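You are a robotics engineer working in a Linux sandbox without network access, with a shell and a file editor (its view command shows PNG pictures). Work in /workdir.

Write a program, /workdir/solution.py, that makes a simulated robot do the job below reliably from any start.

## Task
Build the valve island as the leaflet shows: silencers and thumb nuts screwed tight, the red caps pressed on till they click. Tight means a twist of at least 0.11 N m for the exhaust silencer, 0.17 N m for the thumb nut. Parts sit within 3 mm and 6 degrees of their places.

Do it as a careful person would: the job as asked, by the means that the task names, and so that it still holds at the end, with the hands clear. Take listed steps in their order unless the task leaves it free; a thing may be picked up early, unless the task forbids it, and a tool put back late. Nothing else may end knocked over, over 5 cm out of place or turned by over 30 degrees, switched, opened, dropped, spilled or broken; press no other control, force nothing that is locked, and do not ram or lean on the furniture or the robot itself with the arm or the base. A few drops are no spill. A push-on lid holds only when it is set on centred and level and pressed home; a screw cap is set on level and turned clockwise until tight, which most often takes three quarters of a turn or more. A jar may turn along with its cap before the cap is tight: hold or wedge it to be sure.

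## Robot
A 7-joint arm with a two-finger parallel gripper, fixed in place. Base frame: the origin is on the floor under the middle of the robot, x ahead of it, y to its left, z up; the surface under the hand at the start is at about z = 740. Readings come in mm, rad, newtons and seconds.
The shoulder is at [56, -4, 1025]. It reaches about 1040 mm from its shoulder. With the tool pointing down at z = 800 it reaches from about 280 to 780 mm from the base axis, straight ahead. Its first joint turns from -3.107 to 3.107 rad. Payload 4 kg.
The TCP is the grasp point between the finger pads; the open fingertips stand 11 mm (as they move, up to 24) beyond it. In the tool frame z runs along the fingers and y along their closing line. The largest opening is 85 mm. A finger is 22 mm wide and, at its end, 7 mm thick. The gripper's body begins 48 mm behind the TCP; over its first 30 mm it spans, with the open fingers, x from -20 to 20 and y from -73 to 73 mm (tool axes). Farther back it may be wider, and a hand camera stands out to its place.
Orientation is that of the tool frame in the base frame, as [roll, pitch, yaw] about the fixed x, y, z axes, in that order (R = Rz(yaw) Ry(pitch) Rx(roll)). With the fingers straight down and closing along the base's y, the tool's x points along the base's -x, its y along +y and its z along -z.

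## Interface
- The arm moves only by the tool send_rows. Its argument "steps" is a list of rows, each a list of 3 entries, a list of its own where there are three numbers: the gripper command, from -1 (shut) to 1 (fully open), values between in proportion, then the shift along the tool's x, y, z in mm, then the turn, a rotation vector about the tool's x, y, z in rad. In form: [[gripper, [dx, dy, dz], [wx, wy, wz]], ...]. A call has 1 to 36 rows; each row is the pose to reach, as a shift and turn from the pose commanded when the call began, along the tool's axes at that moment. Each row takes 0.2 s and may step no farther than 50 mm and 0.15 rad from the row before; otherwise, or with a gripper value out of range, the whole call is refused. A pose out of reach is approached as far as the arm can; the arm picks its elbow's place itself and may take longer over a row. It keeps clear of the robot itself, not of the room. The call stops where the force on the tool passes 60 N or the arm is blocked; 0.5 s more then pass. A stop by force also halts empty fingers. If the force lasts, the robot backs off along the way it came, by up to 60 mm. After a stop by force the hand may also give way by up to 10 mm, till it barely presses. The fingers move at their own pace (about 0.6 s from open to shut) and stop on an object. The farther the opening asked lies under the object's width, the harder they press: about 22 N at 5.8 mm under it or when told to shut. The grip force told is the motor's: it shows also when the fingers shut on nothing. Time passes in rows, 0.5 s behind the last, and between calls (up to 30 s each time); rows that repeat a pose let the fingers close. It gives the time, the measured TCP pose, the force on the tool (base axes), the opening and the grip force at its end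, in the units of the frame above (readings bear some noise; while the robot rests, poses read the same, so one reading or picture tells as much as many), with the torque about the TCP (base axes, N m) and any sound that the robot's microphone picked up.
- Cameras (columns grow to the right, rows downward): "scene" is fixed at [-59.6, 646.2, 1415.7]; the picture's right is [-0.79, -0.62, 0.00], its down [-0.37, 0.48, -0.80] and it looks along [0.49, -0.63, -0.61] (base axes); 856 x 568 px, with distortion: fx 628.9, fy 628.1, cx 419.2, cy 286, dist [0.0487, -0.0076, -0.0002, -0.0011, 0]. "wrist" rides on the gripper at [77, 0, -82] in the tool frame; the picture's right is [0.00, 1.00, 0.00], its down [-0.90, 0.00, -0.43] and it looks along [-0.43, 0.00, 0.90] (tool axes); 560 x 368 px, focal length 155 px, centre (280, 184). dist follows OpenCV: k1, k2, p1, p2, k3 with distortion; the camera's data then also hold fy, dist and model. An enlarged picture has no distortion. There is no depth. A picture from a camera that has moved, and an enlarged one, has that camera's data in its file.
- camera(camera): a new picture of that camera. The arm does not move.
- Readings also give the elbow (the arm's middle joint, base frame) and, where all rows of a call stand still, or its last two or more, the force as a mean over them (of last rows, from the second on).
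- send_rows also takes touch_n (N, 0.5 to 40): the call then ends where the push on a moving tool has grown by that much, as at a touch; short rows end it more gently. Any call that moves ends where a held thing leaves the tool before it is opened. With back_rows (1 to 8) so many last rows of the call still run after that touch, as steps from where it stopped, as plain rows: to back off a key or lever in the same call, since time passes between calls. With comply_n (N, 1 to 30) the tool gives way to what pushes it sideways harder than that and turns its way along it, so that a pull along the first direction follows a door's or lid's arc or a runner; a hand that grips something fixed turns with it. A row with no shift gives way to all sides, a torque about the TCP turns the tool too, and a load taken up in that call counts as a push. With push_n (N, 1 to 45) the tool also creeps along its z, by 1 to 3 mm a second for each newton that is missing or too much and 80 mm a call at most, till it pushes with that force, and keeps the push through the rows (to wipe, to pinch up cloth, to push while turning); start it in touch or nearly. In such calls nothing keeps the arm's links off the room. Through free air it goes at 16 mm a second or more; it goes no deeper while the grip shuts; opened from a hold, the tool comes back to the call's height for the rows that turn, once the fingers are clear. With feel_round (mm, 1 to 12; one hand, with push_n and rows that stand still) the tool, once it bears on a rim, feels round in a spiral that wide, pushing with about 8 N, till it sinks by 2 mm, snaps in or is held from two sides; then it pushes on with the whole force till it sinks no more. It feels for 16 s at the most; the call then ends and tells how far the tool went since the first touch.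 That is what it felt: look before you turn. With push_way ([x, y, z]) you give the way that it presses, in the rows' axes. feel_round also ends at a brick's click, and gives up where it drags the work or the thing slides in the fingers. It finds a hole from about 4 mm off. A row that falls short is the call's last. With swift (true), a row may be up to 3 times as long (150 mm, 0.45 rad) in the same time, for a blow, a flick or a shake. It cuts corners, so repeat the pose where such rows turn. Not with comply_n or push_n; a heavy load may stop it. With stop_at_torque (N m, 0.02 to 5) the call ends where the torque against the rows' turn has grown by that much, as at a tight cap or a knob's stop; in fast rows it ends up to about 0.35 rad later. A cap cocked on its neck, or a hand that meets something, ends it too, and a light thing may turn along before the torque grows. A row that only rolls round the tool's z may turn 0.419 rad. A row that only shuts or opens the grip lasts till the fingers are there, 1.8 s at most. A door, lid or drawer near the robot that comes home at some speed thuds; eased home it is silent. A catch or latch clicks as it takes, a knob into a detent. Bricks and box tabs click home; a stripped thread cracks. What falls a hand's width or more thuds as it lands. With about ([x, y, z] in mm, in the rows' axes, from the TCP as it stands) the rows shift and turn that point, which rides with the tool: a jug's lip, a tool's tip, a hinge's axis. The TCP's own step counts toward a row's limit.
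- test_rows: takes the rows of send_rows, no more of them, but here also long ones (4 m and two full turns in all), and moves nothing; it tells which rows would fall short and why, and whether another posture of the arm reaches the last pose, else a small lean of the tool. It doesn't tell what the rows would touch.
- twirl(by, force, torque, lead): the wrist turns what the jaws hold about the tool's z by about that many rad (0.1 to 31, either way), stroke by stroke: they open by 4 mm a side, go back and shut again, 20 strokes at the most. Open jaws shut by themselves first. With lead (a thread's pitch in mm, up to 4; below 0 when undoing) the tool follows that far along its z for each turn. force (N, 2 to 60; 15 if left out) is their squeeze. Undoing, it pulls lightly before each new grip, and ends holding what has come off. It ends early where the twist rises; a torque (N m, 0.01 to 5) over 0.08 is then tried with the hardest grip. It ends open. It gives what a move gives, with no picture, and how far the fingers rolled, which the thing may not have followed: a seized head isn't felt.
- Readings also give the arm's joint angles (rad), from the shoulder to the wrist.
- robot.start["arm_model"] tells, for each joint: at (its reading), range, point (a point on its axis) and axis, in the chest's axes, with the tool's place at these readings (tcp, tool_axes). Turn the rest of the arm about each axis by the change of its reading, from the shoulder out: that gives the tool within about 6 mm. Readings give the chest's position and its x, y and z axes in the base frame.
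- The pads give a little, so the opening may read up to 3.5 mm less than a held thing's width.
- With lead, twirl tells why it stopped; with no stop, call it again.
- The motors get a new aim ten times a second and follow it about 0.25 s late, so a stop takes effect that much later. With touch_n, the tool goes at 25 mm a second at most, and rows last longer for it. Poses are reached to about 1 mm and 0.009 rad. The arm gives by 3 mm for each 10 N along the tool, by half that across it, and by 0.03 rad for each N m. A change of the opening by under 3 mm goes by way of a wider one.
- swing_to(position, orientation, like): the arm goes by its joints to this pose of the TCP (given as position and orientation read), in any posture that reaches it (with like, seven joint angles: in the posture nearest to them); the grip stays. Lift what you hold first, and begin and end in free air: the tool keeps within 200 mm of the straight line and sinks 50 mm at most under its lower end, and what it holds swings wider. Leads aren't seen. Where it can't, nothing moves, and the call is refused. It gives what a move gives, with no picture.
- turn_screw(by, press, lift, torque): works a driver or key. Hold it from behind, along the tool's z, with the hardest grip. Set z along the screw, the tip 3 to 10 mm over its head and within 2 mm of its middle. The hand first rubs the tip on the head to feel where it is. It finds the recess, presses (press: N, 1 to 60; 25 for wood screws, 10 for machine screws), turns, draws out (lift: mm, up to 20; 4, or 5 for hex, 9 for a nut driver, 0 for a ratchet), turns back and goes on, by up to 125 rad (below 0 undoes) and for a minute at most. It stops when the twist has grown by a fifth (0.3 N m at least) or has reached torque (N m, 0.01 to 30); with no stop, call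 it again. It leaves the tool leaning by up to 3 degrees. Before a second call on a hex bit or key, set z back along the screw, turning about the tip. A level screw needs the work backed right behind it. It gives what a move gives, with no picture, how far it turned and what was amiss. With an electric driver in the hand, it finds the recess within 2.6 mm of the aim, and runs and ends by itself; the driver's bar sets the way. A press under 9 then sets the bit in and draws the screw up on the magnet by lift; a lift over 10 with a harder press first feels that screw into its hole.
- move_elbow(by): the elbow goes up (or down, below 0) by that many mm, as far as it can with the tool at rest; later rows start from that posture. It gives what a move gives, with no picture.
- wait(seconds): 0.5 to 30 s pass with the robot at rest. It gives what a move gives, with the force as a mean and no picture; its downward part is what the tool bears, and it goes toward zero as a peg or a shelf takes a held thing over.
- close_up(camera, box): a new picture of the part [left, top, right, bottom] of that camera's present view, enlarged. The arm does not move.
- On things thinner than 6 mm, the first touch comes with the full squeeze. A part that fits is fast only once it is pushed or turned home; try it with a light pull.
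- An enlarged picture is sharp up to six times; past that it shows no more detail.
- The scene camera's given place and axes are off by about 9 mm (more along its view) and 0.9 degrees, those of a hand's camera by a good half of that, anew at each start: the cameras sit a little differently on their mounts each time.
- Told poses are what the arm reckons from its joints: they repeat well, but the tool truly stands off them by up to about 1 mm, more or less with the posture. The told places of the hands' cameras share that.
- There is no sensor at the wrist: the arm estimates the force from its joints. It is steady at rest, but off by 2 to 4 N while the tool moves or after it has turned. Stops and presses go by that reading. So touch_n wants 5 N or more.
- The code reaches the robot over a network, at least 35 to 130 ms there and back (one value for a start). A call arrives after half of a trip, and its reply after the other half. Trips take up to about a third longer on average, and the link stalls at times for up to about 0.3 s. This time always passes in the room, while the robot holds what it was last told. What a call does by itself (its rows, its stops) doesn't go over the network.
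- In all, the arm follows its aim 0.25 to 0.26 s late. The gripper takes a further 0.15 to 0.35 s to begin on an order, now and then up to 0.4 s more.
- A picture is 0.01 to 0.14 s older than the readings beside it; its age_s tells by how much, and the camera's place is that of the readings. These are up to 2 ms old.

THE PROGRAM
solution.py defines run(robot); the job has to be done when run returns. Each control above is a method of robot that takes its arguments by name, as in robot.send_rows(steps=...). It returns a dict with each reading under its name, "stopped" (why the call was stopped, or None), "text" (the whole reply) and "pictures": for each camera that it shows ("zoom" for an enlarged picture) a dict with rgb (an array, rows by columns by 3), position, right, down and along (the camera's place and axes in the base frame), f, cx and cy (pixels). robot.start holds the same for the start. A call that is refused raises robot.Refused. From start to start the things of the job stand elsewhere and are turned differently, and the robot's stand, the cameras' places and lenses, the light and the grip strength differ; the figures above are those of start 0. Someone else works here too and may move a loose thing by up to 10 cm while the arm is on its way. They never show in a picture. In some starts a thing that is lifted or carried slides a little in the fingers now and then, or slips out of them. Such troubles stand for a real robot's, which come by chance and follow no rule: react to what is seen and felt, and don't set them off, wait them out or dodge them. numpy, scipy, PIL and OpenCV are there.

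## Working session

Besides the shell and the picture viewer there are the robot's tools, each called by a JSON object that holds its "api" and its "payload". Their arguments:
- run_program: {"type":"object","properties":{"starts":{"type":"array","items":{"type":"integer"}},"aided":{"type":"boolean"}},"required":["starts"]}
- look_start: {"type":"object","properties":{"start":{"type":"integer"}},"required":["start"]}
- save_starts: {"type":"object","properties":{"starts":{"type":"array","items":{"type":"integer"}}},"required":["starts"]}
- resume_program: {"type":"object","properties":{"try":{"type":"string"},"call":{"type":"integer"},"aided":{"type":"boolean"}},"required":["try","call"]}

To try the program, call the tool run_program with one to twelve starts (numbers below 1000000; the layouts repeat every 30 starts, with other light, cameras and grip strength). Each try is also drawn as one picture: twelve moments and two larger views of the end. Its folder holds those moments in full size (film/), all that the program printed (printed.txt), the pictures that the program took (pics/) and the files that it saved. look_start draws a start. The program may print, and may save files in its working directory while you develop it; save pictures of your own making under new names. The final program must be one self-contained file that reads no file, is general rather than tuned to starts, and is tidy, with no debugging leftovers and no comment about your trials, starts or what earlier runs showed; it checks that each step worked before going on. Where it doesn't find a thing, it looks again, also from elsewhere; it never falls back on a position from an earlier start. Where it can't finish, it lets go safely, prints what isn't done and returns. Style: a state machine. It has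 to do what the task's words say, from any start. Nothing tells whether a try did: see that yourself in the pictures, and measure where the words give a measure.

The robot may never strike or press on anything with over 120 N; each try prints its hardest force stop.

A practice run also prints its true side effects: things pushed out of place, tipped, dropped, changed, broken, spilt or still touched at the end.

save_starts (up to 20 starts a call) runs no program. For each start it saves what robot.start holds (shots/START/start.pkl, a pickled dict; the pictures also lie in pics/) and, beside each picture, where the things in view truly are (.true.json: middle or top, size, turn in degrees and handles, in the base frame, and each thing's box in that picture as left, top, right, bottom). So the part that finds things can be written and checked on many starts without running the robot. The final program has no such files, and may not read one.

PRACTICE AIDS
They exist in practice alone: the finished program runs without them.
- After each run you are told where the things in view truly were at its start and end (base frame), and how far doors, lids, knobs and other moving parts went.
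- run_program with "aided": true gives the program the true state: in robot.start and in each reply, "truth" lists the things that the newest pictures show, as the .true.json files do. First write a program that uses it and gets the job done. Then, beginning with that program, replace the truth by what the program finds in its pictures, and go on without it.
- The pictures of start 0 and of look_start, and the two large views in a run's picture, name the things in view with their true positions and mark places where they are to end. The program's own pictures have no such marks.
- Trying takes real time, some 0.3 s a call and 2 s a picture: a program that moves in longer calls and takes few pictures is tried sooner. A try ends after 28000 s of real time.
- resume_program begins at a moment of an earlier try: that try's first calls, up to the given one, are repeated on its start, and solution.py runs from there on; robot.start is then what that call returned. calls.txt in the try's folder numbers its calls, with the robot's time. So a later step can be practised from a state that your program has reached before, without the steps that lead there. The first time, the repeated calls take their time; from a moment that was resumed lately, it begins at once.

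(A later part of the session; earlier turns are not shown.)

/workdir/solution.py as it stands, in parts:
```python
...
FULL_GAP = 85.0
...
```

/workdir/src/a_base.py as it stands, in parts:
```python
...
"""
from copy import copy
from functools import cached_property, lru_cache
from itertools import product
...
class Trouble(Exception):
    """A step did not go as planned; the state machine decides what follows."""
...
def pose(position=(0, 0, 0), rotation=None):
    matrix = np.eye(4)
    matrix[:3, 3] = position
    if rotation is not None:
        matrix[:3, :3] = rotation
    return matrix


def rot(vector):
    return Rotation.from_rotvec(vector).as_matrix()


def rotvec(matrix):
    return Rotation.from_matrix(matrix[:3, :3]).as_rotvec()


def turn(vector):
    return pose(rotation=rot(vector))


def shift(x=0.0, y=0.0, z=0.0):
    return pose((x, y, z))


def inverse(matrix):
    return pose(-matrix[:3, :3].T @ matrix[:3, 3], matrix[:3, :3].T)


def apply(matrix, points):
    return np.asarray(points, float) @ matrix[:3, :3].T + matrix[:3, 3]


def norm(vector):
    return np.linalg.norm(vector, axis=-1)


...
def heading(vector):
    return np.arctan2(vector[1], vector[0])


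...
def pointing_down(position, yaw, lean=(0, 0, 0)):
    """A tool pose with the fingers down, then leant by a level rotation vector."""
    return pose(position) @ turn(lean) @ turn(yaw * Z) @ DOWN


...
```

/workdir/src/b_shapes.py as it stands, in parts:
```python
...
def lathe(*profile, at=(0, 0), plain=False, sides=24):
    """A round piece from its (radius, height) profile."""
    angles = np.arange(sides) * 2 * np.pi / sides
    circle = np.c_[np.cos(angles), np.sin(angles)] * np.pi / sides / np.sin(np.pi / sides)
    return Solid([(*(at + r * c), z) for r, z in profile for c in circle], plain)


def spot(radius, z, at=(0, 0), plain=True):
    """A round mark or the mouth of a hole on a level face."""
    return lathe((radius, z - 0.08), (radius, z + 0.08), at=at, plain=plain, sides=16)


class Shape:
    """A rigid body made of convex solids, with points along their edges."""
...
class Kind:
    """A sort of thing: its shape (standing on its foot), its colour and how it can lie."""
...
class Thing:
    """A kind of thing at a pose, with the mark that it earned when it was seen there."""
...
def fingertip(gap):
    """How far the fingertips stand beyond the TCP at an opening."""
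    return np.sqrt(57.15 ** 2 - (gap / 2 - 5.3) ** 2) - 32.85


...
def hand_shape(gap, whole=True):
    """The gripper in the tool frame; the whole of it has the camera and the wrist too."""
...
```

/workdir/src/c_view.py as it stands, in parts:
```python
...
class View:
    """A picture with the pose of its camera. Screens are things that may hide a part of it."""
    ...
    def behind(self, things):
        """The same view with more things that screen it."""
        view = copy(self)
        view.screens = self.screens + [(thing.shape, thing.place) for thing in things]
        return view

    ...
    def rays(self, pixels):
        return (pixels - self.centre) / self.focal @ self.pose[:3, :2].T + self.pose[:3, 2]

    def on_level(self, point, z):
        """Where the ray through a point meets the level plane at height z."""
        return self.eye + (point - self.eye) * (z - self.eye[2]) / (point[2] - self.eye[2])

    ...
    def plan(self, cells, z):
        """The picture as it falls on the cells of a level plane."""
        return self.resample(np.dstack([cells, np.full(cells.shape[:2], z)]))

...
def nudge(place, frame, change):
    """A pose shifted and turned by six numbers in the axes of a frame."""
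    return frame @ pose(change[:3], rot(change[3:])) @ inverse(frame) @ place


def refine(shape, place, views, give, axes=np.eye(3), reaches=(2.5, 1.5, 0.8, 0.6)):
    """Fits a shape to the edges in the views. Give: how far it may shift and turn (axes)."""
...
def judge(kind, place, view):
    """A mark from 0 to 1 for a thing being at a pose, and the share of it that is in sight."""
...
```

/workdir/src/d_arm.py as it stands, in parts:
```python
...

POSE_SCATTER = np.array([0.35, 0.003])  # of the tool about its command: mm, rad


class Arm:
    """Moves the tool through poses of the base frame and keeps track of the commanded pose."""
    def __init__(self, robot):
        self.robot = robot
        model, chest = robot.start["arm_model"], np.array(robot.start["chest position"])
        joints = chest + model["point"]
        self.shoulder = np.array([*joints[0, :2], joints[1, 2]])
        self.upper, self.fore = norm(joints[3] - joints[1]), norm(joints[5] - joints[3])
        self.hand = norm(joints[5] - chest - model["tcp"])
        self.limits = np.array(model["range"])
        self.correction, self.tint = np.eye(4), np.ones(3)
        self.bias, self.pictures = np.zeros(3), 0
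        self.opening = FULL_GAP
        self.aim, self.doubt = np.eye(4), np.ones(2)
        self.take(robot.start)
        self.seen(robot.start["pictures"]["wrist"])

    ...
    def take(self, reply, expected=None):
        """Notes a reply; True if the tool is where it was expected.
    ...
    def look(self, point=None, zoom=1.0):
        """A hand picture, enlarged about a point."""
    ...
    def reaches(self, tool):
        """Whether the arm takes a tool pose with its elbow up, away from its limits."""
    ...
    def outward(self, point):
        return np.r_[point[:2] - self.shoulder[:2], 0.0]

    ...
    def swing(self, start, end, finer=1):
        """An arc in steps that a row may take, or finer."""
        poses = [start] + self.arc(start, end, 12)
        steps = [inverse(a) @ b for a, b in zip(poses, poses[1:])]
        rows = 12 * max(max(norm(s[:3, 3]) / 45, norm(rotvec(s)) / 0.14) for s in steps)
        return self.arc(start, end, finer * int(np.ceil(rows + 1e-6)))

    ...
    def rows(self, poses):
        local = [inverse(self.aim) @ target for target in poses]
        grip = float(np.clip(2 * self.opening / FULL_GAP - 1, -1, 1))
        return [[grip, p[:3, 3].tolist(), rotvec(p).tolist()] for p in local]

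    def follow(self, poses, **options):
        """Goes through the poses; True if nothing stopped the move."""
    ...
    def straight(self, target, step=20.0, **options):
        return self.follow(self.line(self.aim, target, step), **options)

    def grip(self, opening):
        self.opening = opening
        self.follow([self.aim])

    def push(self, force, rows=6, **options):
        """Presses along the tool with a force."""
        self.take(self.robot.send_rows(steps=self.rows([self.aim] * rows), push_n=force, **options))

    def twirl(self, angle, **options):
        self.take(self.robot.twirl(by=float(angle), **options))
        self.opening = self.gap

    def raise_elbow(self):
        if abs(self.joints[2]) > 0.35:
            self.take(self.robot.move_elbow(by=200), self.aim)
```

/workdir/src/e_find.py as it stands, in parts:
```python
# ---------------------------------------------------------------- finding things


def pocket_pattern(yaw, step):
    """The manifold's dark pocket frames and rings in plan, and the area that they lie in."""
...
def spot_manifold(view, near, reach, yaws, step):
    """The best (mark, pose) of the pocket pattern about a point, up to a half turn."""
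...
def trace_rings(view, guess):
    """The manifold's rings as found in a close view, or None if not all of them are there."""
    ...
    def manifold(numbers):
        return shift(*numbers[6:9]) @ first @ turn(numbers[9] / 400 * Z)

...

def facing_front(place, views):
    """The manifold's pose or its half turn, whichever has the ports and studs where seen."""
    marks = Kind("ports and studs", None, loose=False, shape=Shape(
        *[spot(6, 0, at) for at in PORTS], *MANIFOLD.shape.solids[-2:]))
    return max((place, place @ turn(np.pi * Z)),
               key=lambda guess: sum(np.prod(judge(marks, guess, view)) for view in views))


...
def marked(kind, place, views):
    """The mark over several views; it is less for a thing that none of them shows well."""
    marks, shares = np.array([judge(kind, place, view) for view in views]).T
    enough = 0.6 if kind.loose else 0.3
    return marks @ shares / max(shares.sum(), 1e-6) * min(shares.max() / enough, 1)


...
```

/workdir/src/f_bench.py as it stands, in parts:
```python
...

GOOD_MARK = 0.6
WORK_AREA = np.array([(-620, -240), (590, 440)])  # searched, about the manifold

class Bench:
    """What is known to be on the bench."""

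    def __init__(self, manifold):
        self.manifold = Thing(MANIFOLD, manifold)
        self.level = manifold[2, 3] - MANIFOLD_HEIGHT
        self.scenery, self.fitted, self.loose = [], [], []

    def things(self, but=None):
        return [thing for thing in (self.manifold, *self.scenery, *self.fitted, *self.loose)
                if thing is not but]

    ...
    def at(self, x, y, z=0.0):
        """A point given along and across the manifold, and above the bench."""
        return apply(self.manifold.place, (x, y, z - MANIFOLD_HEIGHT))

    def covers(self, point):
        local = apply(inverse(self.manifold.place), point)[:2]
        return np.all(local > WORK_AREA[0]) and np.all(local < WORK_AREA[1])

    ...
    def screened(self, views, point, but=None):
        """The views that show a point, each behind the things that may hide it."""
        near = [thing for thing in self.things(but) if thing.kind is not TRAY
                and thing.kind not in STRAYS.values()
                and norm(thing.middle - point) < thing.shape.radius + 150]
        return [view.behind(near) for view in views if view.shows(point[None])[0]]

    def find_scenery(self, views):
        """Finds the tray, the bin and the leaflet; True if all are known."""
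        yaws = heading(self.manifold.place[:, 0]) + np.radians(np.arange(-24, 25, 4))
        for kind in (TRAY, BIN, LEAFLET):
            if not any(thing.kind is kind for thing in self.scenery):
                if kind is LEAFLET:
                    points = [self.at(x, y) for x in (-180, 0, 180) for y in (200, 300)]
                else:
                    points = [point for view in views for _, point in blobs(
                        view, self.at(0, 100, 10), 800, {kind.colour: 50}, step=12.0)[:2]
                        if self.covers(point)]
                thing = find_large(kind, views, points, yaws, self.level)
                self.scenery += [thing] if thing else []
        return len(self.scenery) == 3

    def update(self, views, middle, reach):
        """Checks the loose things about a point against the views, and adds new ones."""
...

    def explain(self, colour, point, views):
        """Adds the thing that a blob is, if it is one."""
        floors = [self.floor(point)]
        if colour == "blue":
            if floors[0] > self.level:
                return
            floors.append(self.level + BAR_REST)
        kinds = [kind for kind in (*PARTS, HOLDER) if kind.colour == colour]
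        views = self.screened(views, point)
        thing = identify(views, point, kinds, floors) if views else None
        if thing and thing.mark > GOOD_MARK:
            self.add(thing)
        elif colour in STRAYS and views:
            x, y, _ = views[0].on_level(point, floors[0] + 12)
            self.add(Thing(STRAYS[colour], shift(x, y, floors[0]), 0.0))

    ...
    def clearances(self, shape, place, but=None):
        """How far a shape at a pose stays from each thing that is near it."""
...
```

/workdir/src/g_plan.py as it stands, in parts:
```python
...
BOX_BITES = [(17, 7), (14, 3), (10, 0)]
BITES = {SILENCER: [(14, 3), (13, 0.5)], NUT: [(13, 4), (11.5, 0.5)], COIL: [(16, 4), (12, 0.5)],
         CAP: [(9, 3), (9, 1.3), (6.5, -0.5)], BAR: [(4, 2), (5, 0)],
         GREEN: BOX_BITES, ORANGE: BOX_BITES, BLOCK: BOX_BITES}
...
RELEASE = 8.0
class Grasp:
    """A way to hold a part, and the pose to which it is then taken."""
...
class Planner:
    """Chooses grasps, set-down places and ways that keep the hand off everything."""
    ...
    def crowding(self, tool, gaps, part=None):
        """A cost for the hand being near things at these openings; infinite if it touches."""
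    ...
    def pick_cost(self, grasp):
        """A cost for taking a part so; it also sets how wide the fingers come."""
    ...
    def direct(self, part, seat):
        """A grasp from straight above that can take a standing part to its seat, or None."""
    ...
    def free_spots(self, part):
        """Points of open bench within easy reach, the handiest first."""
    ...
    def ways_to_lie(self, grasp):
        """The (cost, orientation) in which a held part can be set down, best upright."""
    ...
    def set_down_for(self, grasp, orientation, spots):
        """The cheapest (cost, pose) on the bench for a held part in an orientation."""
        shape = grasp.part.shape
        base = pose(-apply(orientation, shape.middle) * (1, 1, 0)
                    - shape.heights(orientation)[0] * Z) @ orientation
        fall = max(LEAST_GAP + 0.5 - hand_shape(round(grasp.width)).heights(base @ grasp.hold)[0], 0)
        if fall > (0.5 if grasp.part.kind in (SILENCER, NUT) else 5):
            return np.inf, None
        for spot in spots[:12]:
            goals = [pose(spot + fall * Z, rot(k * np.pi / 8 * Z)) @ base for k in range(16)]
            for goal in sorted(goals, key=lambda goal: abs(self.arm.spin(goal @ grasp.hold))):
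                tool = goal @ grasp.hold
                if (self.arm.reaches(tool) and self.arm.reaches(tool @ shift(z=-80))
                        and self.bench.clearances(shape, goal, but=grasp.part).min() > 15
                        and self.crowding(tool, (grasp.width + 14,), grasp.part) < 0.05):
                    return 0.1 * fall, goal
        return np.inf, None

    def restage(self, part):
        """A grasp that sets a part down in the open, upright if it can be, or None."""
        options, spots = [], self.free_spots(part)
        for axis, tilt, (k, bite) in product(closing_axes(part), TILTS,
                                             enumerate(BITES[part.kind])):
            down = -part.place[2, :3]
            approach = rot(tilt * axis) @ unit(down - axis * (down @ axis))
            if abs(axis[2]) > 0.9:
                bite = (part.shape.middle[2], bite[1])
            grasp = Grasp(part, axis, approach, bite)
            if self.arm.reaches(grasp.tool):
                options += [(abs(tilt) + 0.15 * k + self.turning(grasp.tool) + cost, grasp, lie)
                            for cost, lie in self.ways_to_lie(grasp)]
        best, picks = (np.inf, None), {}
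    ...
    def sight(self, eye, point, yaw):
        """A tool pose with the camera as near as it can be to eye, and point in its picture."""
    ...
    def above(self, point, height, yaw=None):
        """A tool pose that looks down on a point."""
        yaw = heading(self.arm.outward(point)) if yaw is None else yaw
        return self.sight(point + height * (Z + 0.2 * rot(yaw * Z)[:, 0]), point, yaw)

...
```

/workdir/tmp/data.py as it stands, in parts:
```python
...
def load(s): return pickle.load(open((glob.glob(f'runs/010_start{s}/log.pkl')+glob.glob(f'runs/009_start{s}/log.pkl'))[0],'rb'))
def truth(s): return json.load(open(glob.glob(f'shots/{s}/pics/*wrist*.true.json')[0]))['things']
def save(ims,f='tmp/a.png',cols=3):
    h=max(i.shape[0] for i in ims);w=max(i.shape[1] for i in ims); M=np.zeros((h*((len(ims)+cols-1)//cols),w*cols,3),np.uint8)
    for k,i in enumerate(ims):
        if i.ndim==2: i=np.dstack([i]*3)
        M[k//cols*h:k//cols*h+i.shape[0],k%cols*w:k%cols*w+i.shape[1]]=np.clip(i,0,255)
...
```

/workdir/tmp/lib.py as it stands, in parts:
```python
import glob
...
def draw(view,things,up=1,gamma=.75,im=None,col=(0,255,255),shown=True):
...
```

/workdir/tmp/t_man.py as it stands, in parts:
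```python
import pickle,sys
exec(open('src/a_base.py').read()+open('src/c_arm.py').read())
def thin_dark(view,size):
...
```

```bash
cd /workdir; cat runs/008_start0/printed.txt | tail -n +91 | grep -v fine | cut -c1-420 | head -30; ls runs/008_start0 runs/008_start0/pics | head -30; head -5 runs/010_start5/calls.txt | cut -c1-200; df -h . | tail -1; du -sh runs; python3 -c "
import pickle,numpy as np
c=pickle.load(open('tmp/cal.pkl','rb'))
for s,(C,M,t) in c.items(): print(s,M[:3,3].round(0),round(np.degrees(np.arctan2(M[1,0],M[0,0]))),end='; ')
"; ls -la runs/010_start5/pics | head -8
```

```text
     clock: 1005.5 | position: [479.1, -42.9, 864.1] | orientation: [3.136, -0.002, -1.566] | contact_force: [0.2, 0.2, 2.2] | moment: [0.05, 0.07, 0.05] | finger_gap: 16.7 | finger_force: 22.0 | stopped in row 5: the force on the tool changed by as much as was asked; the commanded pose now lies on the row's line, as far along as the tool got
     clock: 1007.6 | position: [479.7, -42.9, 863.8] | orientation: [3.138, -0.004, -1.567] | contact_force: [0.0, -0.7, 6.9] | mean force: [-0.18, 0.01, 5.57] | moment: [0.03, 0.09, 0.07] | finger_gap: 16.7 | finger_force: 21.9
     clock: 1009.8 | position: [479.8, -42.8, 863.7] | orientation: [3.14, -0.004, -1.567] | contact_force: [-1.2, -0.4, 10.8] | mean force: [-1.05, -0.37, 9.79] | moment: [-0.05, 0.12, 0.06] | finger_gap: 16.7 | finger_force: 21.7
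     clock: 1012.0 | position: [480.2, -43.2, 863.4] | orientation: [3.14, -0.004, -1.567] | contact_force: [-2.1, -0.8, 14.3] | mean force: [-1.73, -0.33, 14.05] | moment: [-0.05, 0.18, 0.07] | finger_gap: 16.7 | finger_force: 21.6
     clock: 1014.2 | position: [481.3, -44.2, 862.6] | orientation: [-3.139, -0.003, -1.567] | contact_force: [-1.9, -0.7, 20.9] | mean force: [-2.18, -0.18, 19.04] | moment: [-0.21, 0.15, 0.13] | finger_gap: 16.7 | finger_force: 21.6
     clock: 1016.4 | position: [478.7, -46.3, 848.0] | orientation: [3.137, -0.002, -1.569] | contact_force: [-5.2, -5.5, 20.0] | mean force: [-2.08, -3.9, 17.95] | moment: [0.02, 0.53, 0.09] | finger_gap: 16.7 | finger_force: 21.8
     clock: 1018.6 | position: [478.7, -46.4, 848.0] | orientation: [3.137, -0.002, -1.569] | contact_force: [-7.4, -5.5, 30.0] | mean force: [-7.22, -5.51, 29.17] | moment: [0.03, 0.67, 0.11] | finger_gap: 16.7 | finger_force: 21.6
     clock: 1034.5 | position: [610.2, 248.6, 775.1] | orientation: [3.142, 0.0, 0.002] | contact_force: [1.7, 1.3, 2.0] | mean force: [1.6, 1.1, 1.52] | moment: [-0.09, 0.53, -0.02] | finger_gap: 16.7 | finger_force: 22.0
T [478.939  -77.3537 854.2103]
     clock: 1042.1 | position: [480.1, -77.3, 864.1] | orientation: [3.138, -0.002, -1.567] | contact_force: [-0.9, 0.3, 0.5] | moment: [-0.04, -0.05, -0.07] | finger_gap: 16.7 | finger_force: 21.5 | stopped in row 5: the force on the tool changed by as much as was asked; the commanded pose now lies on the row's line, as far along as the tool got
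     clock: 1044.3 | position: [479.9, -77.2, 863.8] | orientation: [-3.138, -0.001, -1.567] | contact_force: [-0.4, 0.3, 5.6] | mean force: [-0.65, 0.31, 5.33] | moment: [-0.06, -0.04, -0.03] | finger_gap: 16.7 | finger_force: 22.4
     clock: 1046.5 | position: [480.2, -77.3, 863.7] | orientation: [-3.138, -0.001, -1.567] | contact_force: [-1.3, 0.5, 9.7] | mean force: [-1.76, 0.52, 9.65] | moment: [-0.06, -0.05, -0.01] | finger_gap: 16.7 | finger_force: 22.0
     clock: 1048.7 | position: [480.9, -78.0, 863.0] | orientation: [-3.136, -0.001, -1.567] | contact_force: [-1.9, 0.2, 14.9] | mean force: [-1.79, 0.3, 14.2] | moment: [-0.04, 0.04, 0.01] | finger_gap: 16.7 | finger_force: 22.1
     clock: 1050.9 | position: [479.5, -77.3, 851.4] | orientation: [3.141, -0.002, -1.568] | contact_force: [-2.9, 0.0, 7.9] | mean force: [-1.93, -0.61, 14.5] | moment: [0.01, -0.03, 0.01] | finger_gap: 16.7 | finger_force: 21.8 | heard: snap
     clock: 1053.1 | position: [478.4, -76.8, 847.9] | orientation: [-3.141, 0.0, -1.569] | contact_force: [-7.7, 2.2, 24.3] | mean force: [-7.13, 1.82, 21.98] | moment: [-0.01, 0.06, -0.04] | finger_gap: 16.7 | finger_force: 22.0
     clock: 1055.3 | position: [478.5, -76.9, 847.8] | orientation: [3.14, 0.0, -1.569] | contact_force: [-9.1, 2.3, 30.0] | mean force: [-8.95, 2.28, 29.65] | moment: [0.01, 0.14, -0.02] | finger_gap: 16.7 | finger_force: 21.2
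real 1036.9986398220062
runs/008_start0:
calls.txt
film
film.png
log.pkl
pics
printed.txt
solution.py

runs/008_start0/pics:
125_zoom.json
125_zoom.png
144_zoom.json
144_zoom.png
163_zoom.json
163_zoom.png
179_wrist.json
179_wrist.png
180_zoom.json
180_zoom.png
181_zoom.json
181_zoom.png
185_wrist.json
185_wrist.png
202_zoom.json
202_zoom.png
204_zoom.json
204_zoom.png
209_zoom.json
209_zoom.png
1 4.2 s send_rows
2 5.0 s move_elbow
3 5.0 s close_up
4 6.5 s send_rows
5 6.5 s close_up
/dev/vda        252G  2.1G   80G   3% /
673M	runs
0 [ 466. -112.  770.] -90; 1 [514. 355. 771.] -45; 2 [408. 320. 770.] -45; 3 [444. 285. 771.] -45; 4 [409. 321. 770.] -45; 5 [ 466. -113.  771.] -90; 6 [480. 250. 771.] -45; 7 [480. 319. 771.] -45; 8 [480. 320. 770.] -45; 9 [515. -13. 770.] -90; 10 [374. 354. 771.] -45; 11 [465. -13. 771.] -90; 12 [550. 319. 771.] -45; 13 [373. 355. 770.] -45; 14 [444. 284. 771.] -45; 15 [444. 427. 770.] -45; total 10592
drwxr-xr-x 2 agent agent   4096 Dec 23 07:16 .
drwxr-xr-x 4 agent agent   4096 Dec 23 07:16 ..
-rw-r--r-- 1 agent agent    276 Jan  1  1970 000_scene.json
-rw-r--r-- 1 agent agent 780966 Jan  1  1970 000_scene.png
-rw-r--r-- 1 agent agent    195 Jan  1  1970 000_wrist.json
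-rw-r--r-- 1 agent agent 332530 Jan  1  1970 000_wrist.png
-rw-r--r-- 1 agent agent    200 Jan  1  1970 003_zoom.json
```

```bash
cd /workdir; cat > src/h_job.py <<'EOF'
# ---------------------------------------------------------------- the leaflet


class Mount:
    """How a kind of part goes on, with the features that show its seat to the camera.

    Level is the seat's height on the manifold. Rim and entered are heights of the part's foot
    above the seat: where it stands if it misses the hole, and under which it is surely in."""

    def __init__(self, level, rim, entered, *features, pitch=0.0, torque=0.0):
        self.level, self.rim, self.entered = level, rim, entered
        self.pitch, self.torque = pitch, torque
        self.features = Kind("seat", None, Shape(*features, spacing=1), loose=False)


def pin(radius, height, chamfer, at=(0, 0)):
    return lathe((radius, 0), (radius, height - chamfer), (radius - chamfer, height), at=at)


POCKET = Mount(0.0, 6.0, 2.0, *[spot(4.4, 0, (0, y)) for y in (-14, 0, 14)])
MOUNTS = {
    SILENCER: Mount(-8.4, 8.4, 6.4, spot(6, 8.4), pitch=1.34, torque=0.17),
    GREEN: POCKET, ORANGE: POCKET, BLOCK: POCKET,
    BAR: Mount(28.0, 16.0, 3.0, *[pin(3, 16, 0.7, (x, 0)) for x, _ in STUDS]),
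    NUT: Mount(36.0, 8.0, 7.2, pin(3, 8, 0.7), pitch=1.0, torque=0.23),
    COIL: Mount(28.0, 34.0, 3.0, pin(4.5, 34, 1.1)),
    CAP: Mount(52.6, 9.4, 11.0, pin(4.5, 9.4, 1.1))}


class Seat:
    """A place on the manifold for one part."""

    def __init__(self, kind, where, x, y):
        self.kind, self.mount, self.name = kind, MOUNTS[kind], f"{kind.name} {where}"
        self.local = shift(x, y, self.mount.level)
        self.thing = None


def leaflet():
    """The seats in the leaflet's order."""
    seats = [Seat(SILENCER, f"in port {n + 1}", *at) for n, at in enumerate(PORTS)]
    seats += [Seat(kind, f"in pocket {n + 1}", POCKETS[n], 0)
              for kind, n in ((GREEN, 0), (GREEN, 3), (ORANGE, 1), (ORANGE, 4), (BLOCK, 2))]
    seats += [Seat(BAR, "on the studs", 0, STUDS[0][1])]
    seats += [Seat(NUT, f"on stud {n + 1}", *at) for n, at in enumerate(STUDS)]
    return seats + [Seat(kind, f"on valve {n + 1}", POCKETS[n], STEM[1])
                    for kind in (COIL, CAP) for n in (0, 1, 3, 4)]


# ---------------------------------------------------------------- the state machine

BENCH_HEIGHT = 740.0
STANDOFF = 55.0  # from a part, for the last look before taking it
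HOVER = 30.0  # over a rim, for the last look before fitting
NUT_GAP = 0.6  # left under a nut till both are on, so that the bar stays level
MOST_STATES = 150  # for one item of the agenda
MOST_TROUBLES = 8


class Job:
    """The state machine. Each state is a method that returns the next one, or None at the end."""

    def __init__(self, robot):
        self.robot, self.arm = robot, Arm(robot)
        self.bench = self.plan = None
        self.seats, self.agenda = leaflet(), []
        for seat in self.seats:
            self.agenda += self.items_for(seat)
        self.seat = self.part = self.grasp = self.held = self.lost_near = None
        self.states = self.troubles = self.searches = self.audits = 0
        self.surveyed = False

    def items_for(self, seat):
        """The (state, seat) items that put a part on and make it fast."""
        items = [(self.fetch, seat)]
        if seat.kind is SILENCER:
            items.append((self.tighten, seat))
        elif seat.kind is NUT:
            items.append((self.run_down, seat))
            first, second = (other for other in self.seats if other.kind is NUT)
            if seat is second or second.thing:
                items += [(self.tighten, nut) for nut in (first, second, first)]
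        return items

    def run(self):
        state = self.locate
        while state:
            self.states += 1
            try:
                state = state()
            except (Trouble, self.robot.Refused) as trouble:
                print(f"{state.__name__}: {trouble}")
                self.troubles += 1
                state = None if state == self.finish else self.recover
            if state and (self.troubles > MOST_TROUBLES or self.states > MOST_STATES):
                state = self.finish
        for state, seat in self.agenda:
            print(f"Not done: {state.__name__.replace('_', ' ')} the {seat.name}")

    # helpers

    def move(self, target):
        """Goes over everything to a pose."""
        if not self.arm.follow(self.plan.way(target, self.held)):
            raise Trouble(self.arm.stopped or "the arm fell short")
        self.arm.raise_elbow()

    def slide(self, target, step=15.0):
        """Goes straight to a pose nearby."""
        if not self.arm.straight(target, step):
            raise Trouble(self.arm.stopped or "the arm fell short")

    def lower(self, target, step=2.0):
        """Goes straight toward a pose till something is touched."""
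        self.arm.straight(target, step, touch_n=7)
        if self.held and not self.holding():
            raise Trouble("the part has left the fingers")

    def holding(self):
        return abs(self.arm.gap - self.held.width) < 3.5

    def in_hand(self):
        return Thing(self.held.part.kind, self.arm.tool @ inverse(self.held.hold))

    def place_of(self, seat):
        return self.bench.manifold.place @ seat.local

    def study(self, point, reach, zoom):
        """Takes a picture and brings what is known about a point up to date."""
        view = self.arm.look(point, zoom)
        self.bench.update([view.behind([self.in_hand()] if self.held else [])], point, reach)
        return view

    def done(self):
        """Strikes the present item off the agenda."""
        state, seat = self.agenda.pop(0)
        print(f"Done: {state.__name__.replace('_', ' ')} the {seat.name}")
        self.states = self.troubles = self.searches = 0
        return self.choose

    # getting to know the bench

    def locate(self):
        """Spots the manifold in a wide picture; after a failure it looks from elsewhere."""
        arm = self.arm
        if self.troubles:
            azimuth = 0.35 * (self.troubles // 2) * (-1) ** self.troubles
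            x, y, _ = arm.shoulder + 450 * rot(azimuth * Z)[:, 0]
            arm.follow(arm.swing(arm.aim, pointing_down((x, y, BENCH_HEIGHT + 340), azimuth)))
        middle = np.array([400, 0, BENCH_HEIGHT + MANIFOLD_HEIGHT])
        mark, place = spot_manifold(arm.look(), middle, 800, np.radians(np.arange(0, 180, 4)), 2.5)
        if mark < 0.2:
            raise Trouble("the manifold is not in sight")
        if place[:3, 1] @ arm.outward(place[:3, 3]) < 0:
            place = place @ turn(np.pi * Z)
        self.bench = Bench(place)
        self.plan = Planner(arm, self.bench)
        return self.calibrate

    def calibrate(self):
        """Looks at the manifold from several sides to learn its pose and the camera's."""
        arm, guess = self.arm, self.bench.frame
        middle, views = guess[:3, 3], []
        for quarter, ahead, aside, height in ((0, 55, 0, 270), (0, 120, 0, 200), (1, 40, 70, 200),
                                              (1, 40, -70, 200), (2, -30, 0, 210)):
            yaw = heading(guess[:, 0]) + quarter * np.pi / 2
            self.move(self.plan.sight(middle + rot(yaw * Z) @ (ahead, aside, height), middle, yaw))
            views.append(arm.look(middle, 1.8))
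        traces = [trace for trace in (trace_rings(view, guess) for view in views) if trace]
        if len(traces) < 4:
            raise Trouble("the manifold's pockets do not show")
        correction, place, misfit = calibrate(traces)
        if misfit > 1.5:
            raise Trouble("the views of the manifold disagree")
        arm.correction, arm.tint = correction, arm.tint * colour_cast(views[0])
        for view in views:
            view.pose = view.told @ correction
        self.bench.frame, self.bench.manifold.place = place, facing_front(place, views)
        return self.survey

    def survey(self):
        """Looks over the whole bench from high up."""
        bench, wide, close = self.bench, [], []
        yaw = heading(bench.frame[:, 1])
        for x, (y, eye) in product((380, 0, -400), ((-20, 55), (280, 120))):
            self.move(self.plan.sight(bench.at(x, eye, 400), bench.at(x, y), yaw))
            wide.append(self.arm.look())
            close.append((self.arm.look(bench.at(x, y), 2.2), bench.at(x, y)))
        bench.find_scenery(wide)
        for view, point in sorted(close, key=lambda pair: -norm(pair[0].eye - pair[1])):
            bench.update([view], point, 380)
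        self.surveyed, self.states, self.troubles = True, 0, 0
        return self.choose

    def search(self):
        """Looks closely at one more part of the bench, first where a part was lost."""
        bench, around = self.bench, self.lost_near
        points = [bench.at(x, y) for x in range(-500, 520, 200) for y in (-120, 70, 260)]
        if around is not None:
            points = [np.r_[around[:2], bench.level]] * 2 + sorted(
                points, key=lambda point: norm(point - around))
        point = points[self.searches % len(points)]
        side = (self.searches + self.searches // len(points)) % 2 * 2 - 1
        self.searches += 1
        if self.searches > 3 * len(points):
            return self.finish
        self.move(self.plan.above(point, 290, heading(self.arm.outward(point)) + side * 1.2))
        bench.find_scenery([self.arm.look()])
        self.study(point, 240, 1.7)
        return self.choose

    # taking a part

    def choose(self):
        if not self.agenda:
            return self.audit
        state, self.seat = self.agenda[0]
        return state

    def fetch(self):
        """Chooses a loose part for the present seat."""
        parts, goal = self.bench.parts(self.seat.kind), self.place_of(self.seat)[:3, 3]
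        if not parts:
            return self.search
        self.part = min(parts, key=lambda part: norm(part.middle - goal) + 400 * (not part.upright))
        return self.inspect

    def refind(self):
        """Takes the part of the chosen kind that is nearest now; gives how far off it is."""
        before = self.part.middle
        parts = self.bench.parts(self.part.kind)
        if not parts:
            self.lost_near, self.searches = before, 0
            return np.inf
        self.part = min(parts, key=lambda part: norm(part.middle - before))
        return norm(self.part.middle - before)

    def inspect(self):
        """Looks at the chosen part and its neighbours from above; twice if it is not plain."""
        point = self.part.middle
        height, zoom = (260, 1.6) if self.part.kind is BAR else (210, 1.8)
        self.move(self.plan.above(point, height))
        first = self.study(point, 150, zoom)
        if self.refind() > 40:
            return self.choose
        if not self.part.upright or self.part.mark < 0.75:
            yaw = heading(self.arm.outward(point)) + np.pi / 2
            self.move(self.plan.sight(point + rot(yaw * Z) @ (120, 0, 170), point, yaw))
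            self.bench.reconsider(self.part, [self.arm.look(point, 1.5 * zoom), first])
            if self.refind() > 40:
                return self.choose
        return self.decide

    def decide(self):
        """Plans a grasp that fits the part, or else one that puts it or a neighbour better."""
        part = self.part
        wanted = part.kind is self.seat.kind
        self.grasp = (wanted and self.plan.direct(part, self.place_of(self.seat))
                      or self.plan.restage(part))
        neighbours = sorted((other for other in self.bench.loose if other.kind in PARTS
                             and other is not part and norm(other.middle - part.middle) < 110),
                            key=lambda other: norm(other.middle - part.middle))
        for other in neighbours:
            if not self.grasp:
                self.part, self.grasp = other, self.plan.restage(other)
        if not self.grasp:
            raise Trouble(f"no way to take the {part.kind.name}")
        return self.pick

    def pick(self):
        """Looks once more from close by, then takes the part."""
        arm, grasp, part = self.arm, self.grasp, self.part
        arm.opening = grasp.opening
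        self.move(grasp.tool @ shift(z=-STANDOFF))
        self.study(part.middle, 70, 1.2 if part.kind is BAR else 2.4)
        if self.refind() > 4:
            return self.choose
        if self.part is not part or self.plan.pick_cost(grasp) == np.inf:
            return self.decide
        arm.opening = grasp.opening
        self.slide(grasp.tool @ shift(z=-STANDOFF + 8))
        self.lower(grasp.tool, 5.0)
        if norm(arm.tool[:3, 3] - grasp.tool[:3, 3]) > 2.5:
            raise Trouble("the fingers met something on the way to the part")
        arm.grip(0.0)
        if abs(arm.gap - grasp.width) > 3.5:
            raise Trouble(f"the fingers shut to {arm.gap} mm, not on the {part.kind.name}")
        x, _, z = (inverse(grasp.tool) @ arm.tool)[:3, 3]
        grasp.hold = grasp.hold @ shift(x, 0, z)
        self.bench.loose.remove(part)
        self.held = grasp
        return self.carry if grasp.final else self.set_down

    def gauge(self, view):
        """Measures how the part sits in the fingers; gives how far it has slid and turned."""
        held = self.held
        expected = view.tool @ inverse(held.hold)
        place = find_in_hand(held.part.kind, expected, view)
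        if place is None:
            raise Trouble("the part does not show in the fingers")
        held.hold = inverse(place) @ view.tool
        middle = held.part.shape.middle
        return (view.tool[:3, :3].T @ (apply(place, middle) - apply(expected, middle)),
                norm(rotvec(place @ inverse(expected))))

    def release(self, spare=RELEASE):
        """Opens the fingers a little and draws them back; gives the part as it was left."""
        arm, thing = self.arm, self.in_hand()
        arm.grip(self.held.width + spare)
        self.held = None
        self.slide(arm.aim @ shift(z=-STANDOFF))
        return thing

    def set_down(self):
        """Sets the held part down on open bench."""
        held = self.held
        self.move(shift(z=HOVER) @ held.goal @ held.hold)
        slid, turned = self.gauge(self.study(held.goal[:3, 3], 90, 1.6))
        if turned > 0.1 or norm(slid) > 2 or not self.plan.free(held, held.goal, 6):
            return self.unload
        self.slide(shift(z=6) @ held.goal @ held.hold)
        self.lower(shift(z=-2.5) @ held.goal @ held.hold)
        self.part = self.release(14)
        self.bench.loose.append(self.part)
        return self.inspect if self.part.kind is self.seat.kind else self.choose

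    def unload(self):
        """Chooses where to set down a part that cannot go where it was meant to."""
        held = self.held
        held.part.place = self.arm.tool @ inverse(held.hold)
        _, held.goal = self.plan.lay_down(held, self.plan.free_spots(held.part))
        if held.goal is None:
            raise Trouble("no place to set the part down")
        held.final = False
        return self.set_down

    # fitting it

    def carry(self):
        """Brings the part over its seat, and measures both in one picture."""
        held, mount = self.held, self.seat.mount
        self.move(shift(z=mount.rim + HOVER) @ held.goal @ held.hold)
        middle = (self.in_hand().middle + held.goal[:3, 3]) / 2
        view = self.arm.look(middle, 1.4 if self.seat.kind is BAR else 3.0)
        slid, turned = self.gauge(view)
        x, _, _ = inverse(held.hold)[:3, 3]
        tilt = np.arccos(min(-held.hold[2, 2], 1.0))
        if tilt > 0.15 or (mount.pitch and (tilt > 0.04 or abs(x) > 1.2)):
            return self.unload
        held.goal = self.sight_seat(view, held.goal)
        if self.plan.crowding(held.goal @ held.hold, (held.width + RELEASE,)) == np.inf:
            return self.unload
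        return self.insert

    def sight_seat(self, view, goal):
        """The goal, moved to where the seat's features show in a view."""
        seat, expected = self.seat, self.place_of(self.seat)
        features = seat.mount.features
        views = [view.behind([self.in_hand()] + [
            thing for thing in self.bench.fitted
            if norm(thing.middle[:2] - expected[:2, 3]) > 20 and thing.kind is not BAR])]
        spin = 0.004 * (seat.kind is BAR)
        place = refine(features.shape, expected, views, (0.7, 0.7, 0, 0, 0, spin))
        if judge(features, place, views[0])[0] < 0.4 or norm((place - expected)[:3, 3]) > 3:
            raise Trouble(f"the seat of the {seat.name} does not show")
        return pose(place[:3, 3], (place @ inverse(expected) @ goal)[:3, :3])

    def height(self):
        """How high the held part's foot is above its seat."""
        return self.in_hand().place[2, 3] - self.held.goal[2, 3]

    def insert(self):
        """Lowers the part till it bears, feeling round for the hole if it stands on the rim."""
        arm, held, mount = self.arm, self.held, self.seat.mount
        seated = held.goal @ held.hold
        self.slide(shift(z=mount.rim + 4) @ seated)
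        self.lower(shift(z=-2.5) @ seated)
        if self.height() > mount.entered:
            arm.push(8, feel_round=2)
            if not self.holding():
                raise Trouble("the part has left the fingers")
        if self.height() > mount.entered:
            self.slide(shift(z=HOVER) @ arm.tool)
            self.troubles += 0.5
            return self.carry
        return self.screw_on if mount.pitch else self.snap_on if held.part.kind is CAP else self.leave

    def screw_on(self):
        """Gives the part its first turns."""
        self.arm.push(6)
        self.arm.twirl(3 * np.pi, lead=self.seat.mount.pitch, torque=self.seat.mount.torque)
        return self.leave

    def snap_on(self):
        """Presses the held cap till it clicks."""
        arm = self.arm
        for force in (12, 18, 24):
            arm.push(force)
            if arm.clicked:
                return self.leave
        self.agenda.insert(1, (self.press, self.seat))
        return self.leave

    def leave(self):
        """Lets go of the part on its seat and checks that it is there."""
        seat = self.seat
        self.arm.ease()
        left = self.release()
        seat.thing = Thing(seat.kind, pose(self.grasp.goal[:3, 3], self.place_of(seat)[:3, :3])
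                           @ shift(z=max(left.place[2, 3] - self.grasp.goal[2, 3], 0)))
        self.bench.fitted.append(seat.thing)
        self.confirm(seat, [self.close_look(seat)], seat.mount.entered + 1)
        return self.done()

    def close_look(self, seat):
        return self.arm.look(seat.thing.middle, 1.2 if seat.kind is BAR else 3.0)

    def confirm(self, seat, views, highest):
        """Checks that a part is on its seat, no higher than it may be; gives its height."""
        thing, expected = seat.thing, self.place_of(seat)
        seen = find_seated(thing, self.bench.screened(views, thing.middle, but=thing))
        off = (inverse(expected) @ seen.place)[:3, 3]
        if seen.mark > 0.45 and norm(off[:2]) < 2.5 and seen.place[2, 2] > 0.997 and off[2] < highest:
            thing.place = seen.place
            return off[2]
        self.bench.fitted.remove(thing)
        self.bench.loose += [seen] if seen.mark > GOOD_MARK else []
        seat.thing, self.lost_near = None, thing.middle
        self.agenda = self.items_for(seat) + [item for item in self.agenda if item[1] is not seat]
        raise Trouble(f"the {seat.name} is not in its place")

    # making it fast

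    def over_seat(self, spin=0.0):
        """The tool pose that grips the round part on the present seat."""
        seat = self.seat
        grasp = Grasp(seat.thing, Y, -Z, BITES[seat.kind][0])
        point = seat.thing.place[:3, 3]
        return pointing_down(point + grasp.hold[2, 3] * Z, heading(self.arm.outward(point)) + spin)

    def measure(self):
        """The height of the part on the present seat, seen from two opposite sides."""
        views = []
        for spin in sorted((-np.pi / 2, np.pi / 2), key=lambda spin: abs(spin - self.arm.joints[6])):
            self.move(self.over_seat(spin) @ shift(z=-STANDOFF))
            views.append(self.close_look(self.seat))
        return self.confirm(self.seat, views, self.seat.mount.rim)

    def screw(self, angle):
        """Turns the part on the present seat; True if it became tight."""
        arm, seat = self.arm, self.seat
        arm.opening = 2 * seat.kind.shape.half[0] + 11
        tool = self.over_seat(np.pi / 2)
        self.move(tool @ shift(z=-STANDOFF))
        self.slide(tool @ shift(z=-25))
        self.lower(tool, 5.0)
        if norm(arm.tool[:3, 3] - tool[:3, 3]) > 2.5:
            raise Trouble("the fingers met something on the way to the part")
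        arm.twirl(angle, lead=seat.mount.pitch, torque=seat.mount.torque)
        tight = arm.twist() >= seat.mount.torque - 0.04
        self.slide(arm.aim @ shift(z=-STANDOFF))
        return tight

    def run_down(self):
        """Turns a nut down till it nearly meets the bar."""
        way = self.measure() - NUT_GAP
        if way < 0.5:
            return self.done()
        self.screw(min(way / self.seat.mount.pitch * 2 * np.pi, 15))
        return self.run_down

    def tighten(self):
        """Turns a part till the twist is reached with the part down on its seat."""
        tight = self.screw(15)
        if self.measure() < 1.5 and tight:
            return self.done()
        if tight:
            raise Trouble(f"the {self.seat.name} jams above its seat")
        return self.tighten

    def press(self):
        """Presses a cap that has not clicked with the shut fingers."""
        arm, seat = self.arm, self.seat
        top = seat.thing.place[:3, 3] + (2 * CAP.shape.half[2] + fingertip(0)) * Z
        tool = pointing_down(top, heading(self.bench.frame[:, 0]))
        arm.opening = 0.0
        self.move(shift(z=15) @ tool)
        self.lower(shift(z=-5) @ tool)
        arm.push(32, rows=12)
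        self.slide(shift(z=STANDOFF) @ arm.tool)
        arm.grip(30.0)
        self.confirm(seat, [self.close_look(seat)], 1.5)
        return self.done()

    # the end, and troubles

    def audit(self):
        """Looks over the finished island."""
        return self.finish

    def recover(self):
        """Frees the hand after a trouble and goes on from what is then seen."""
        arm = self.arm
        if not self.surveyed:
            return self.locate
        if self.held and self.holding():
            arm.straight(shift(z=HOVER) @ arm.tool)
            return self.unload
        if self.held:
            self.lost_near, self.held, self.searches = arm.tool[:3, 3], None, 0
        arm.grip(min(max(arm.opening, arm.gap + 10), FULL_GAP))
        arm.straight(arm.tool @ shift(z=-STANDOFF))
        return self.choose

    def finish(self):
        """Lets go of anything held and takes the hand clear."""
        arm = self.arm
        if self.held and self.holding():
            arm.straight(shift(z=-200) @ arm.aim, 5.0, touch_n=7)
            arm.grip(self.held.width + RELEASE)
        rise = max(BENCH_HEIGHT + 250 - arm.aim[2, 3], 0)
        arm.straight(shift(z=rise) @ arm.aim)


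def run(robot):
    Job(robot).run()
EOF
python3 - <<'EOF'
import re
def sub(f,a,b):
    s=open(f).read(); assert s.count(a)==1,(f,a,s.count(a)); open(f,'w').write(s.replace(a,b))
sub('src/d_arm.py','''    def push(self, force, rows=6, **options):
        """Presses along the tool with a force."""
        self.take(self.robot.send_rows(steps=self.rows([self.aim] * rows), push_n=force, **options))

    def twirl(self, angle, **options):
        self.take(self.robot.twirl(by=float(angle), **options))
        self.opening = self.gap
''','''    def push(self, force, rows=8, **options):
        """Presses along the tool with a force. The command then lies beyond the tool."""
        self.take(self.robot.send_rows(steps=self.rows([self.aim] * rows), push_n=force, **options))
        self.clicked = any(sound in self.heard for sound in ("click", "snap"))
        if not self.stopped:
            self.aim = self.aim @ shift(z=GIVE * max(-self.force @ self.tool[:3, 2], 0))

    def ease(self):
        """Takes the push off what the tool bears on."""
        if (inverse(self.tool) @ self.aim)[2, 3] > 1:
            self.follow([self.tool])

    def twirl(self, angle, **options):
        """Turns a part in strokes; gives the twist that it ended at, or 0 if it turned freely."""
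        self.take(self.robot.twirl(by=float(angle), **options))
        self.opening = self.gap
        told = re.search(r"about ([\\d.]+) N m", self.stopped)
        return float(told[1]) if told else options["torque"] * ("rose to" in self.stopped)
''')
sub('src/d_arm.py','''POSE_SCATTER = np.array([0.35, 0.003])  # of the tool about its command: mm, rad
''','''POSE_SCATTER = np.array([0.35, 0.003])  # of the tool about its command: mm, rad
GIVE = 0.3  # of the arm along the tool, mm per N
''')
sub('src/d_arm.py','        self.opening = FULL_GAP\n','        self.opening, self.clicked = FULL_GAP, False\n')
sub('src/a_base.py','from copy import copy\nfrom functools import cached_property, lru_cache','import re\nfrom copy import copy\nfrom functools import lru_cache')
sub('src/h_job.py','''        arm.twirl(angle, lead=seat.mount.pitch, torque=seat.mount.torque)
        tight = arm.twist() >= seat.mount.torque - 0.04
        self.slide(arm.aim @ shift(z=-STANDOFF))
        return tight
''','''        twist = arm.twirl(angle, lead=seat.mount.pitch, torque=seat.mount.torque)
        self.slide(arm.aim @ shift(z=-STANDOFF))
        return twist >= seat.mount.torque - 0.04
''')
sub('src/f_bench.py','''    def __init__(self, manifold):
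        self.manifold = Thing(MANIFOLD, manifold)
        self.level = manifold[2, 3] - MANIFOLD_HEIGHT
        self.scenery, self.fitted, self.loose = [], [], []
''','''    def __init__(self, frame):
        self.frame = frame  # on the manifold, with y away from the robot
        self.manifold = Thing(MANIFOLD, frame)
        self.scenery, self.fitted, self.loose = [], [], []

    @property
    def level(self):
        return self.frame[2, 3] - MANIFOLD_HEIGHT
''')
sub('src/f_bench.py','apply(self.manifold.place, (x, y','apply(self.frame, (x, y')
sub('src/f_bench.py','apply(inverse(self.manifold.place), point)','apply(inverse(self.frame), point)')
sub('src/f_bench.py','heading(self.manifold.place[:, 0]) + np','heading(self.frame[:, 0]) + np')
sub('src/f_bench.py','''    def explain(self''','''    def reconsider(self, thing, views):
        """Works out afresh what a thing is and how it lies."""
        self.loose.remove(thing)
        self.explain(thing.kind.colour, thing.middle, views)

    def explain(self''')
sub('src/e_find.py','''def facing_front(''','''def colour_cast(view):
    """The tint of what is grey in a view."""
    pixels = view.rgb.reshape(-1, 3) + 1
    grey = pixels[np.ptp(pixels, axis=1) < 0.3 * pixels.max(axis=1)]
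    return np.median(grey / grey.mean(axis=1, keepdims=True), axis=0)


def facing_front(''')
open('src/e_find.py','a').write('''def find_in_hand(kind, expected, view):
    """The pose of a held part, which may have slid or turned between the pads, or None."""
    axes = view.tool[:3, :3]
    place = refine(kind.shape, expected, [view], (0.6, 0.3, 0.6, 0, 0.01, 0), axes)
    mark = judge(kind, place, view)[0]
    if mark > 0.75:
        return place
    frame = pose(apply(expected, kind.shape.middle), axes)
    tries = [nudge(expected, frame, np.array([x, 0, z, 0, angle, 0]))
             for x, z, angle in product((-5, 0, 5), (-4, 0, 4, 8), (-0.4, -0.2, 0, 0.2, 0.4))]
    fits = [refine(kind.shape, guess, [view], (3, 0.3, 3, 0, 0.15, 0), axes) for guess in tries]
    other = max(fits, key=lambda fit: judge(kind, fit, view)[0])
    if judge(kind, other, view)[0] > max(mark + 0.08, GOOD_MARK):
        return other
    return place if mark > 0.5 else None


def find_seated(thing, views):
    """A part on its seat as the views show it; it may stand higher or lower than thought."""
    spin = 0 if thing.kind.round else 0.02
    fits = [refine(thing.shape, shift(z=rise) @ thing.place, views, (0.4, 0.4, 3, 0.02, 0.02, spin))
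            for rise in (0, -3, 3, 7)]
    return max((Thing(thing.kind, fit, marked(thing.kind, fit, views)) for fit in fits),
               key=lambda seen: seen.mark)


''')
sub('src/f_bench.py','GOOD_MARK = 0.6\n','')
sub('src/e_find.py','# ---------------------------------------------------------------- finding things\n','# ---------------------------------------------------------------- finding things\n\nGOOD_MARK = 0.6\n')
sub('src/g_plan.py','''                if (self.arm.reaches(tool) and self.arm.reaches(tool @ shift(z=-80))
                        and self.bench.clearances(shape, goal, but=grasp.part).min() > 15
                        and self.crowding(tool, (grasp.width + 14,), grasp.part) < 0.05):
                    return 0.1 * fall, goal
        return np.inf, None
''','''                if (self.arm.reaches(tool) and self.arm.reaches(tool @ shift(z=-80))
                        and self.free(grasp, goal, 15)):
                    return 0.1 * fall, goal
        return np.inf, None

    def free(self, grasp, goal, room):
        """Whether a part and the hand that sets it down have room at a goal."""
        hand = hand_shape(round(grasp.width + 14))
        return (self.bench.clearances(grasp.part.shape, goal, but=grasp.part).min() > room and
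                self.bench.clearances(hand, goal @ grasp.hold, but=grasp.part).min() > room / 2)

    def lay_down(self, grasp, spots):
        """The cheapest (cost, pose) on the bench for a part as it is held."""
        for cost, lie in sorted(self.ways_to_lie(grasp), key=lambda option: option[0]):
            extra, goal = self.set_down_for(grasp, lie, spots)
            if goal is not None:
                return cost + extra, goal
        return np.inf, None
''')
sub('src/g_plan.py','BITES = {SILENCER: [(14, 3), (13, 0.5)]','BITES = {SILENCER: [(15, 2.5), (13, 0.5)]')
EOF
cat > tmp/t_surv.py <<'EOF'
exec(open('tmp/lib.py').read())
import sys
cal=pickle.load(open('tmp/cal.pkl','rb')); ims=[]
NM={'green valve':'green air valve','orange valve':'orange air valve','silencer':'exhaust silencer','coil':'solenoid coil','red cap':'coil cap'}
for s in map(int,sys.argv[1:]):
    C,M,tint=cal[s]; L=load(s); TR=truth(s); t0=time.time()
    B=Bench(M); W=[View(p,C,tint,g) for t,p,g in L if t=='wide']
    B.find_scenery(W); t1=time.time()
    print('start',s,[(t.kind.name,round(t.mark,2),(inverse(M)@t.place)[:2,3].round(0).tolist(),round(np.degrees(heading((inverse(M)@t.place)[:,0])))) for t in B.scenery],'%.1fs'%(t1-t0))
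    for tag,p,g in L:
        if tag=='tile':
            v=View(p,C,tint,g); B.update([v],v.on_level(v.eye+v.rays(np.array([280.,184])),B.level),380)
    o=[]
    for r in sorted(B.loose,key=lambda t:t.kind.name):
        d=[(norm(r.middle[:2]-t['centre'][:2]),t) for t in TR if t['name']==NM.get(r.kind.name,r.kind.name)]
        e,t=min(d,key=lambda a:a[0]) if d else (99,None)
        o.append('%s %.2f%s%s'%(r.kind.name[:5],r.mark,'' if r.upright else 'L','' if e<6 else '?%s'%apply(inverse(M),r.middle)[:2].round(0).tolist()))
    print('  ',', '.join(o),'%.1fs'%(time.time()-t1))
    ims+=[draw(v,[(t.shape,t.place) for t in B.things()]) for v in W]
    pickle.dump([(t.kind.name,t.kind.colour,t.place,t.mark) for t in B.scenery+B.loose],open(f'tmp/bench{s}.pkl','wb'))
save(ims[:12])
EOF
python3 tmp/t_surv.py 0 1 2 3
```

```text
start 0 [('tray', np.float64(0.41), [-320.0, 21.0], 1)] 1.2s
   bar r 1.00?[297.0, 43.0], clamp 0.95, coil 0.89, coil 0.89, coil 0.87, coil 0.84, green 0.68, green 0.88, holde 0.62?[266.0, -81.0], holde 0.64?[-72.0, 21.0], orang 0.67, orang 0.88, red c 0.94, red c 0.87, red c 0.86, silen 0.82?[-28.0, -115.0], silen 0.78, thumb 0.84?[110.0, -169.0], thumb 0.91 9.0s
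start 1 [('tray', np.float64(0.47), [-339.0, 5.0], 0)] 1.0s
   bar r 1.00?[286.0, 47.0], blank 0.66?[-197.0, -253.0], blank 0.74, clamp 0.95, coil 0.78, coil 0.85, coil 0.86, coil 0.91, green 0.85, green 0.78, orang 0.91, orang 0.90, red c 0.97, red c 0.96, red c 0.91, red c 0.88, silen 0.81, silen 0.90?[103.0, -146.0], thumb 0.82, thumb 0.83?[457.0, -121.0] 11.2s
start 2 [] 1.1s
   blank 0.61, clamp 0.86, coil 0.85, coil 0.85, coil 0.81, coil 0.78, green 0.61, green 0.76, orang 0.85L, orang 0.81, red c 0.92, red c 0.81, red c 0.88, red c 0.92, silen 0.88, silen 0.87?[79.0, -83.0], thumb 0.75, thumb 0.82?[92.0, -131.0], unkno 0.00?[-440.0, 133.0], unkno 0.00?[-234.0, 129.0], unkno 0.00?[-275.0, 84.0], unkno 0.00?[-343.0, -113.0], unkno 0.00?[-299.0, 16.0], unkno 0.00?[-235.0, -119.0], unkno 0.00?[-323.0, -57.0], unkno 0.00?[-234.0, 36.0], unkno 0.00?[-239.0, -46.0] 15.3s
start 3 [('tray', np.float64(0.51), [-339.0, 6.0], 0)] 1.1s
   blank 0.71, clamp 0.91?[359.0, 17.0], coil 0.86, coil 0.83, coil 0.94, coil 0.91, green 0.75, green 0.98, orang 0.84, orang 0.90, red c 0.97, red c 0.97, red c 0.94, red c 0.88, silen 0.90, silen 0.81L?[89.0, -67.0], thumb 0.69, thumb 0.73?[188.0, -185.0], thumb 0.61L?[400.0, 26.0] 9.2s
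```

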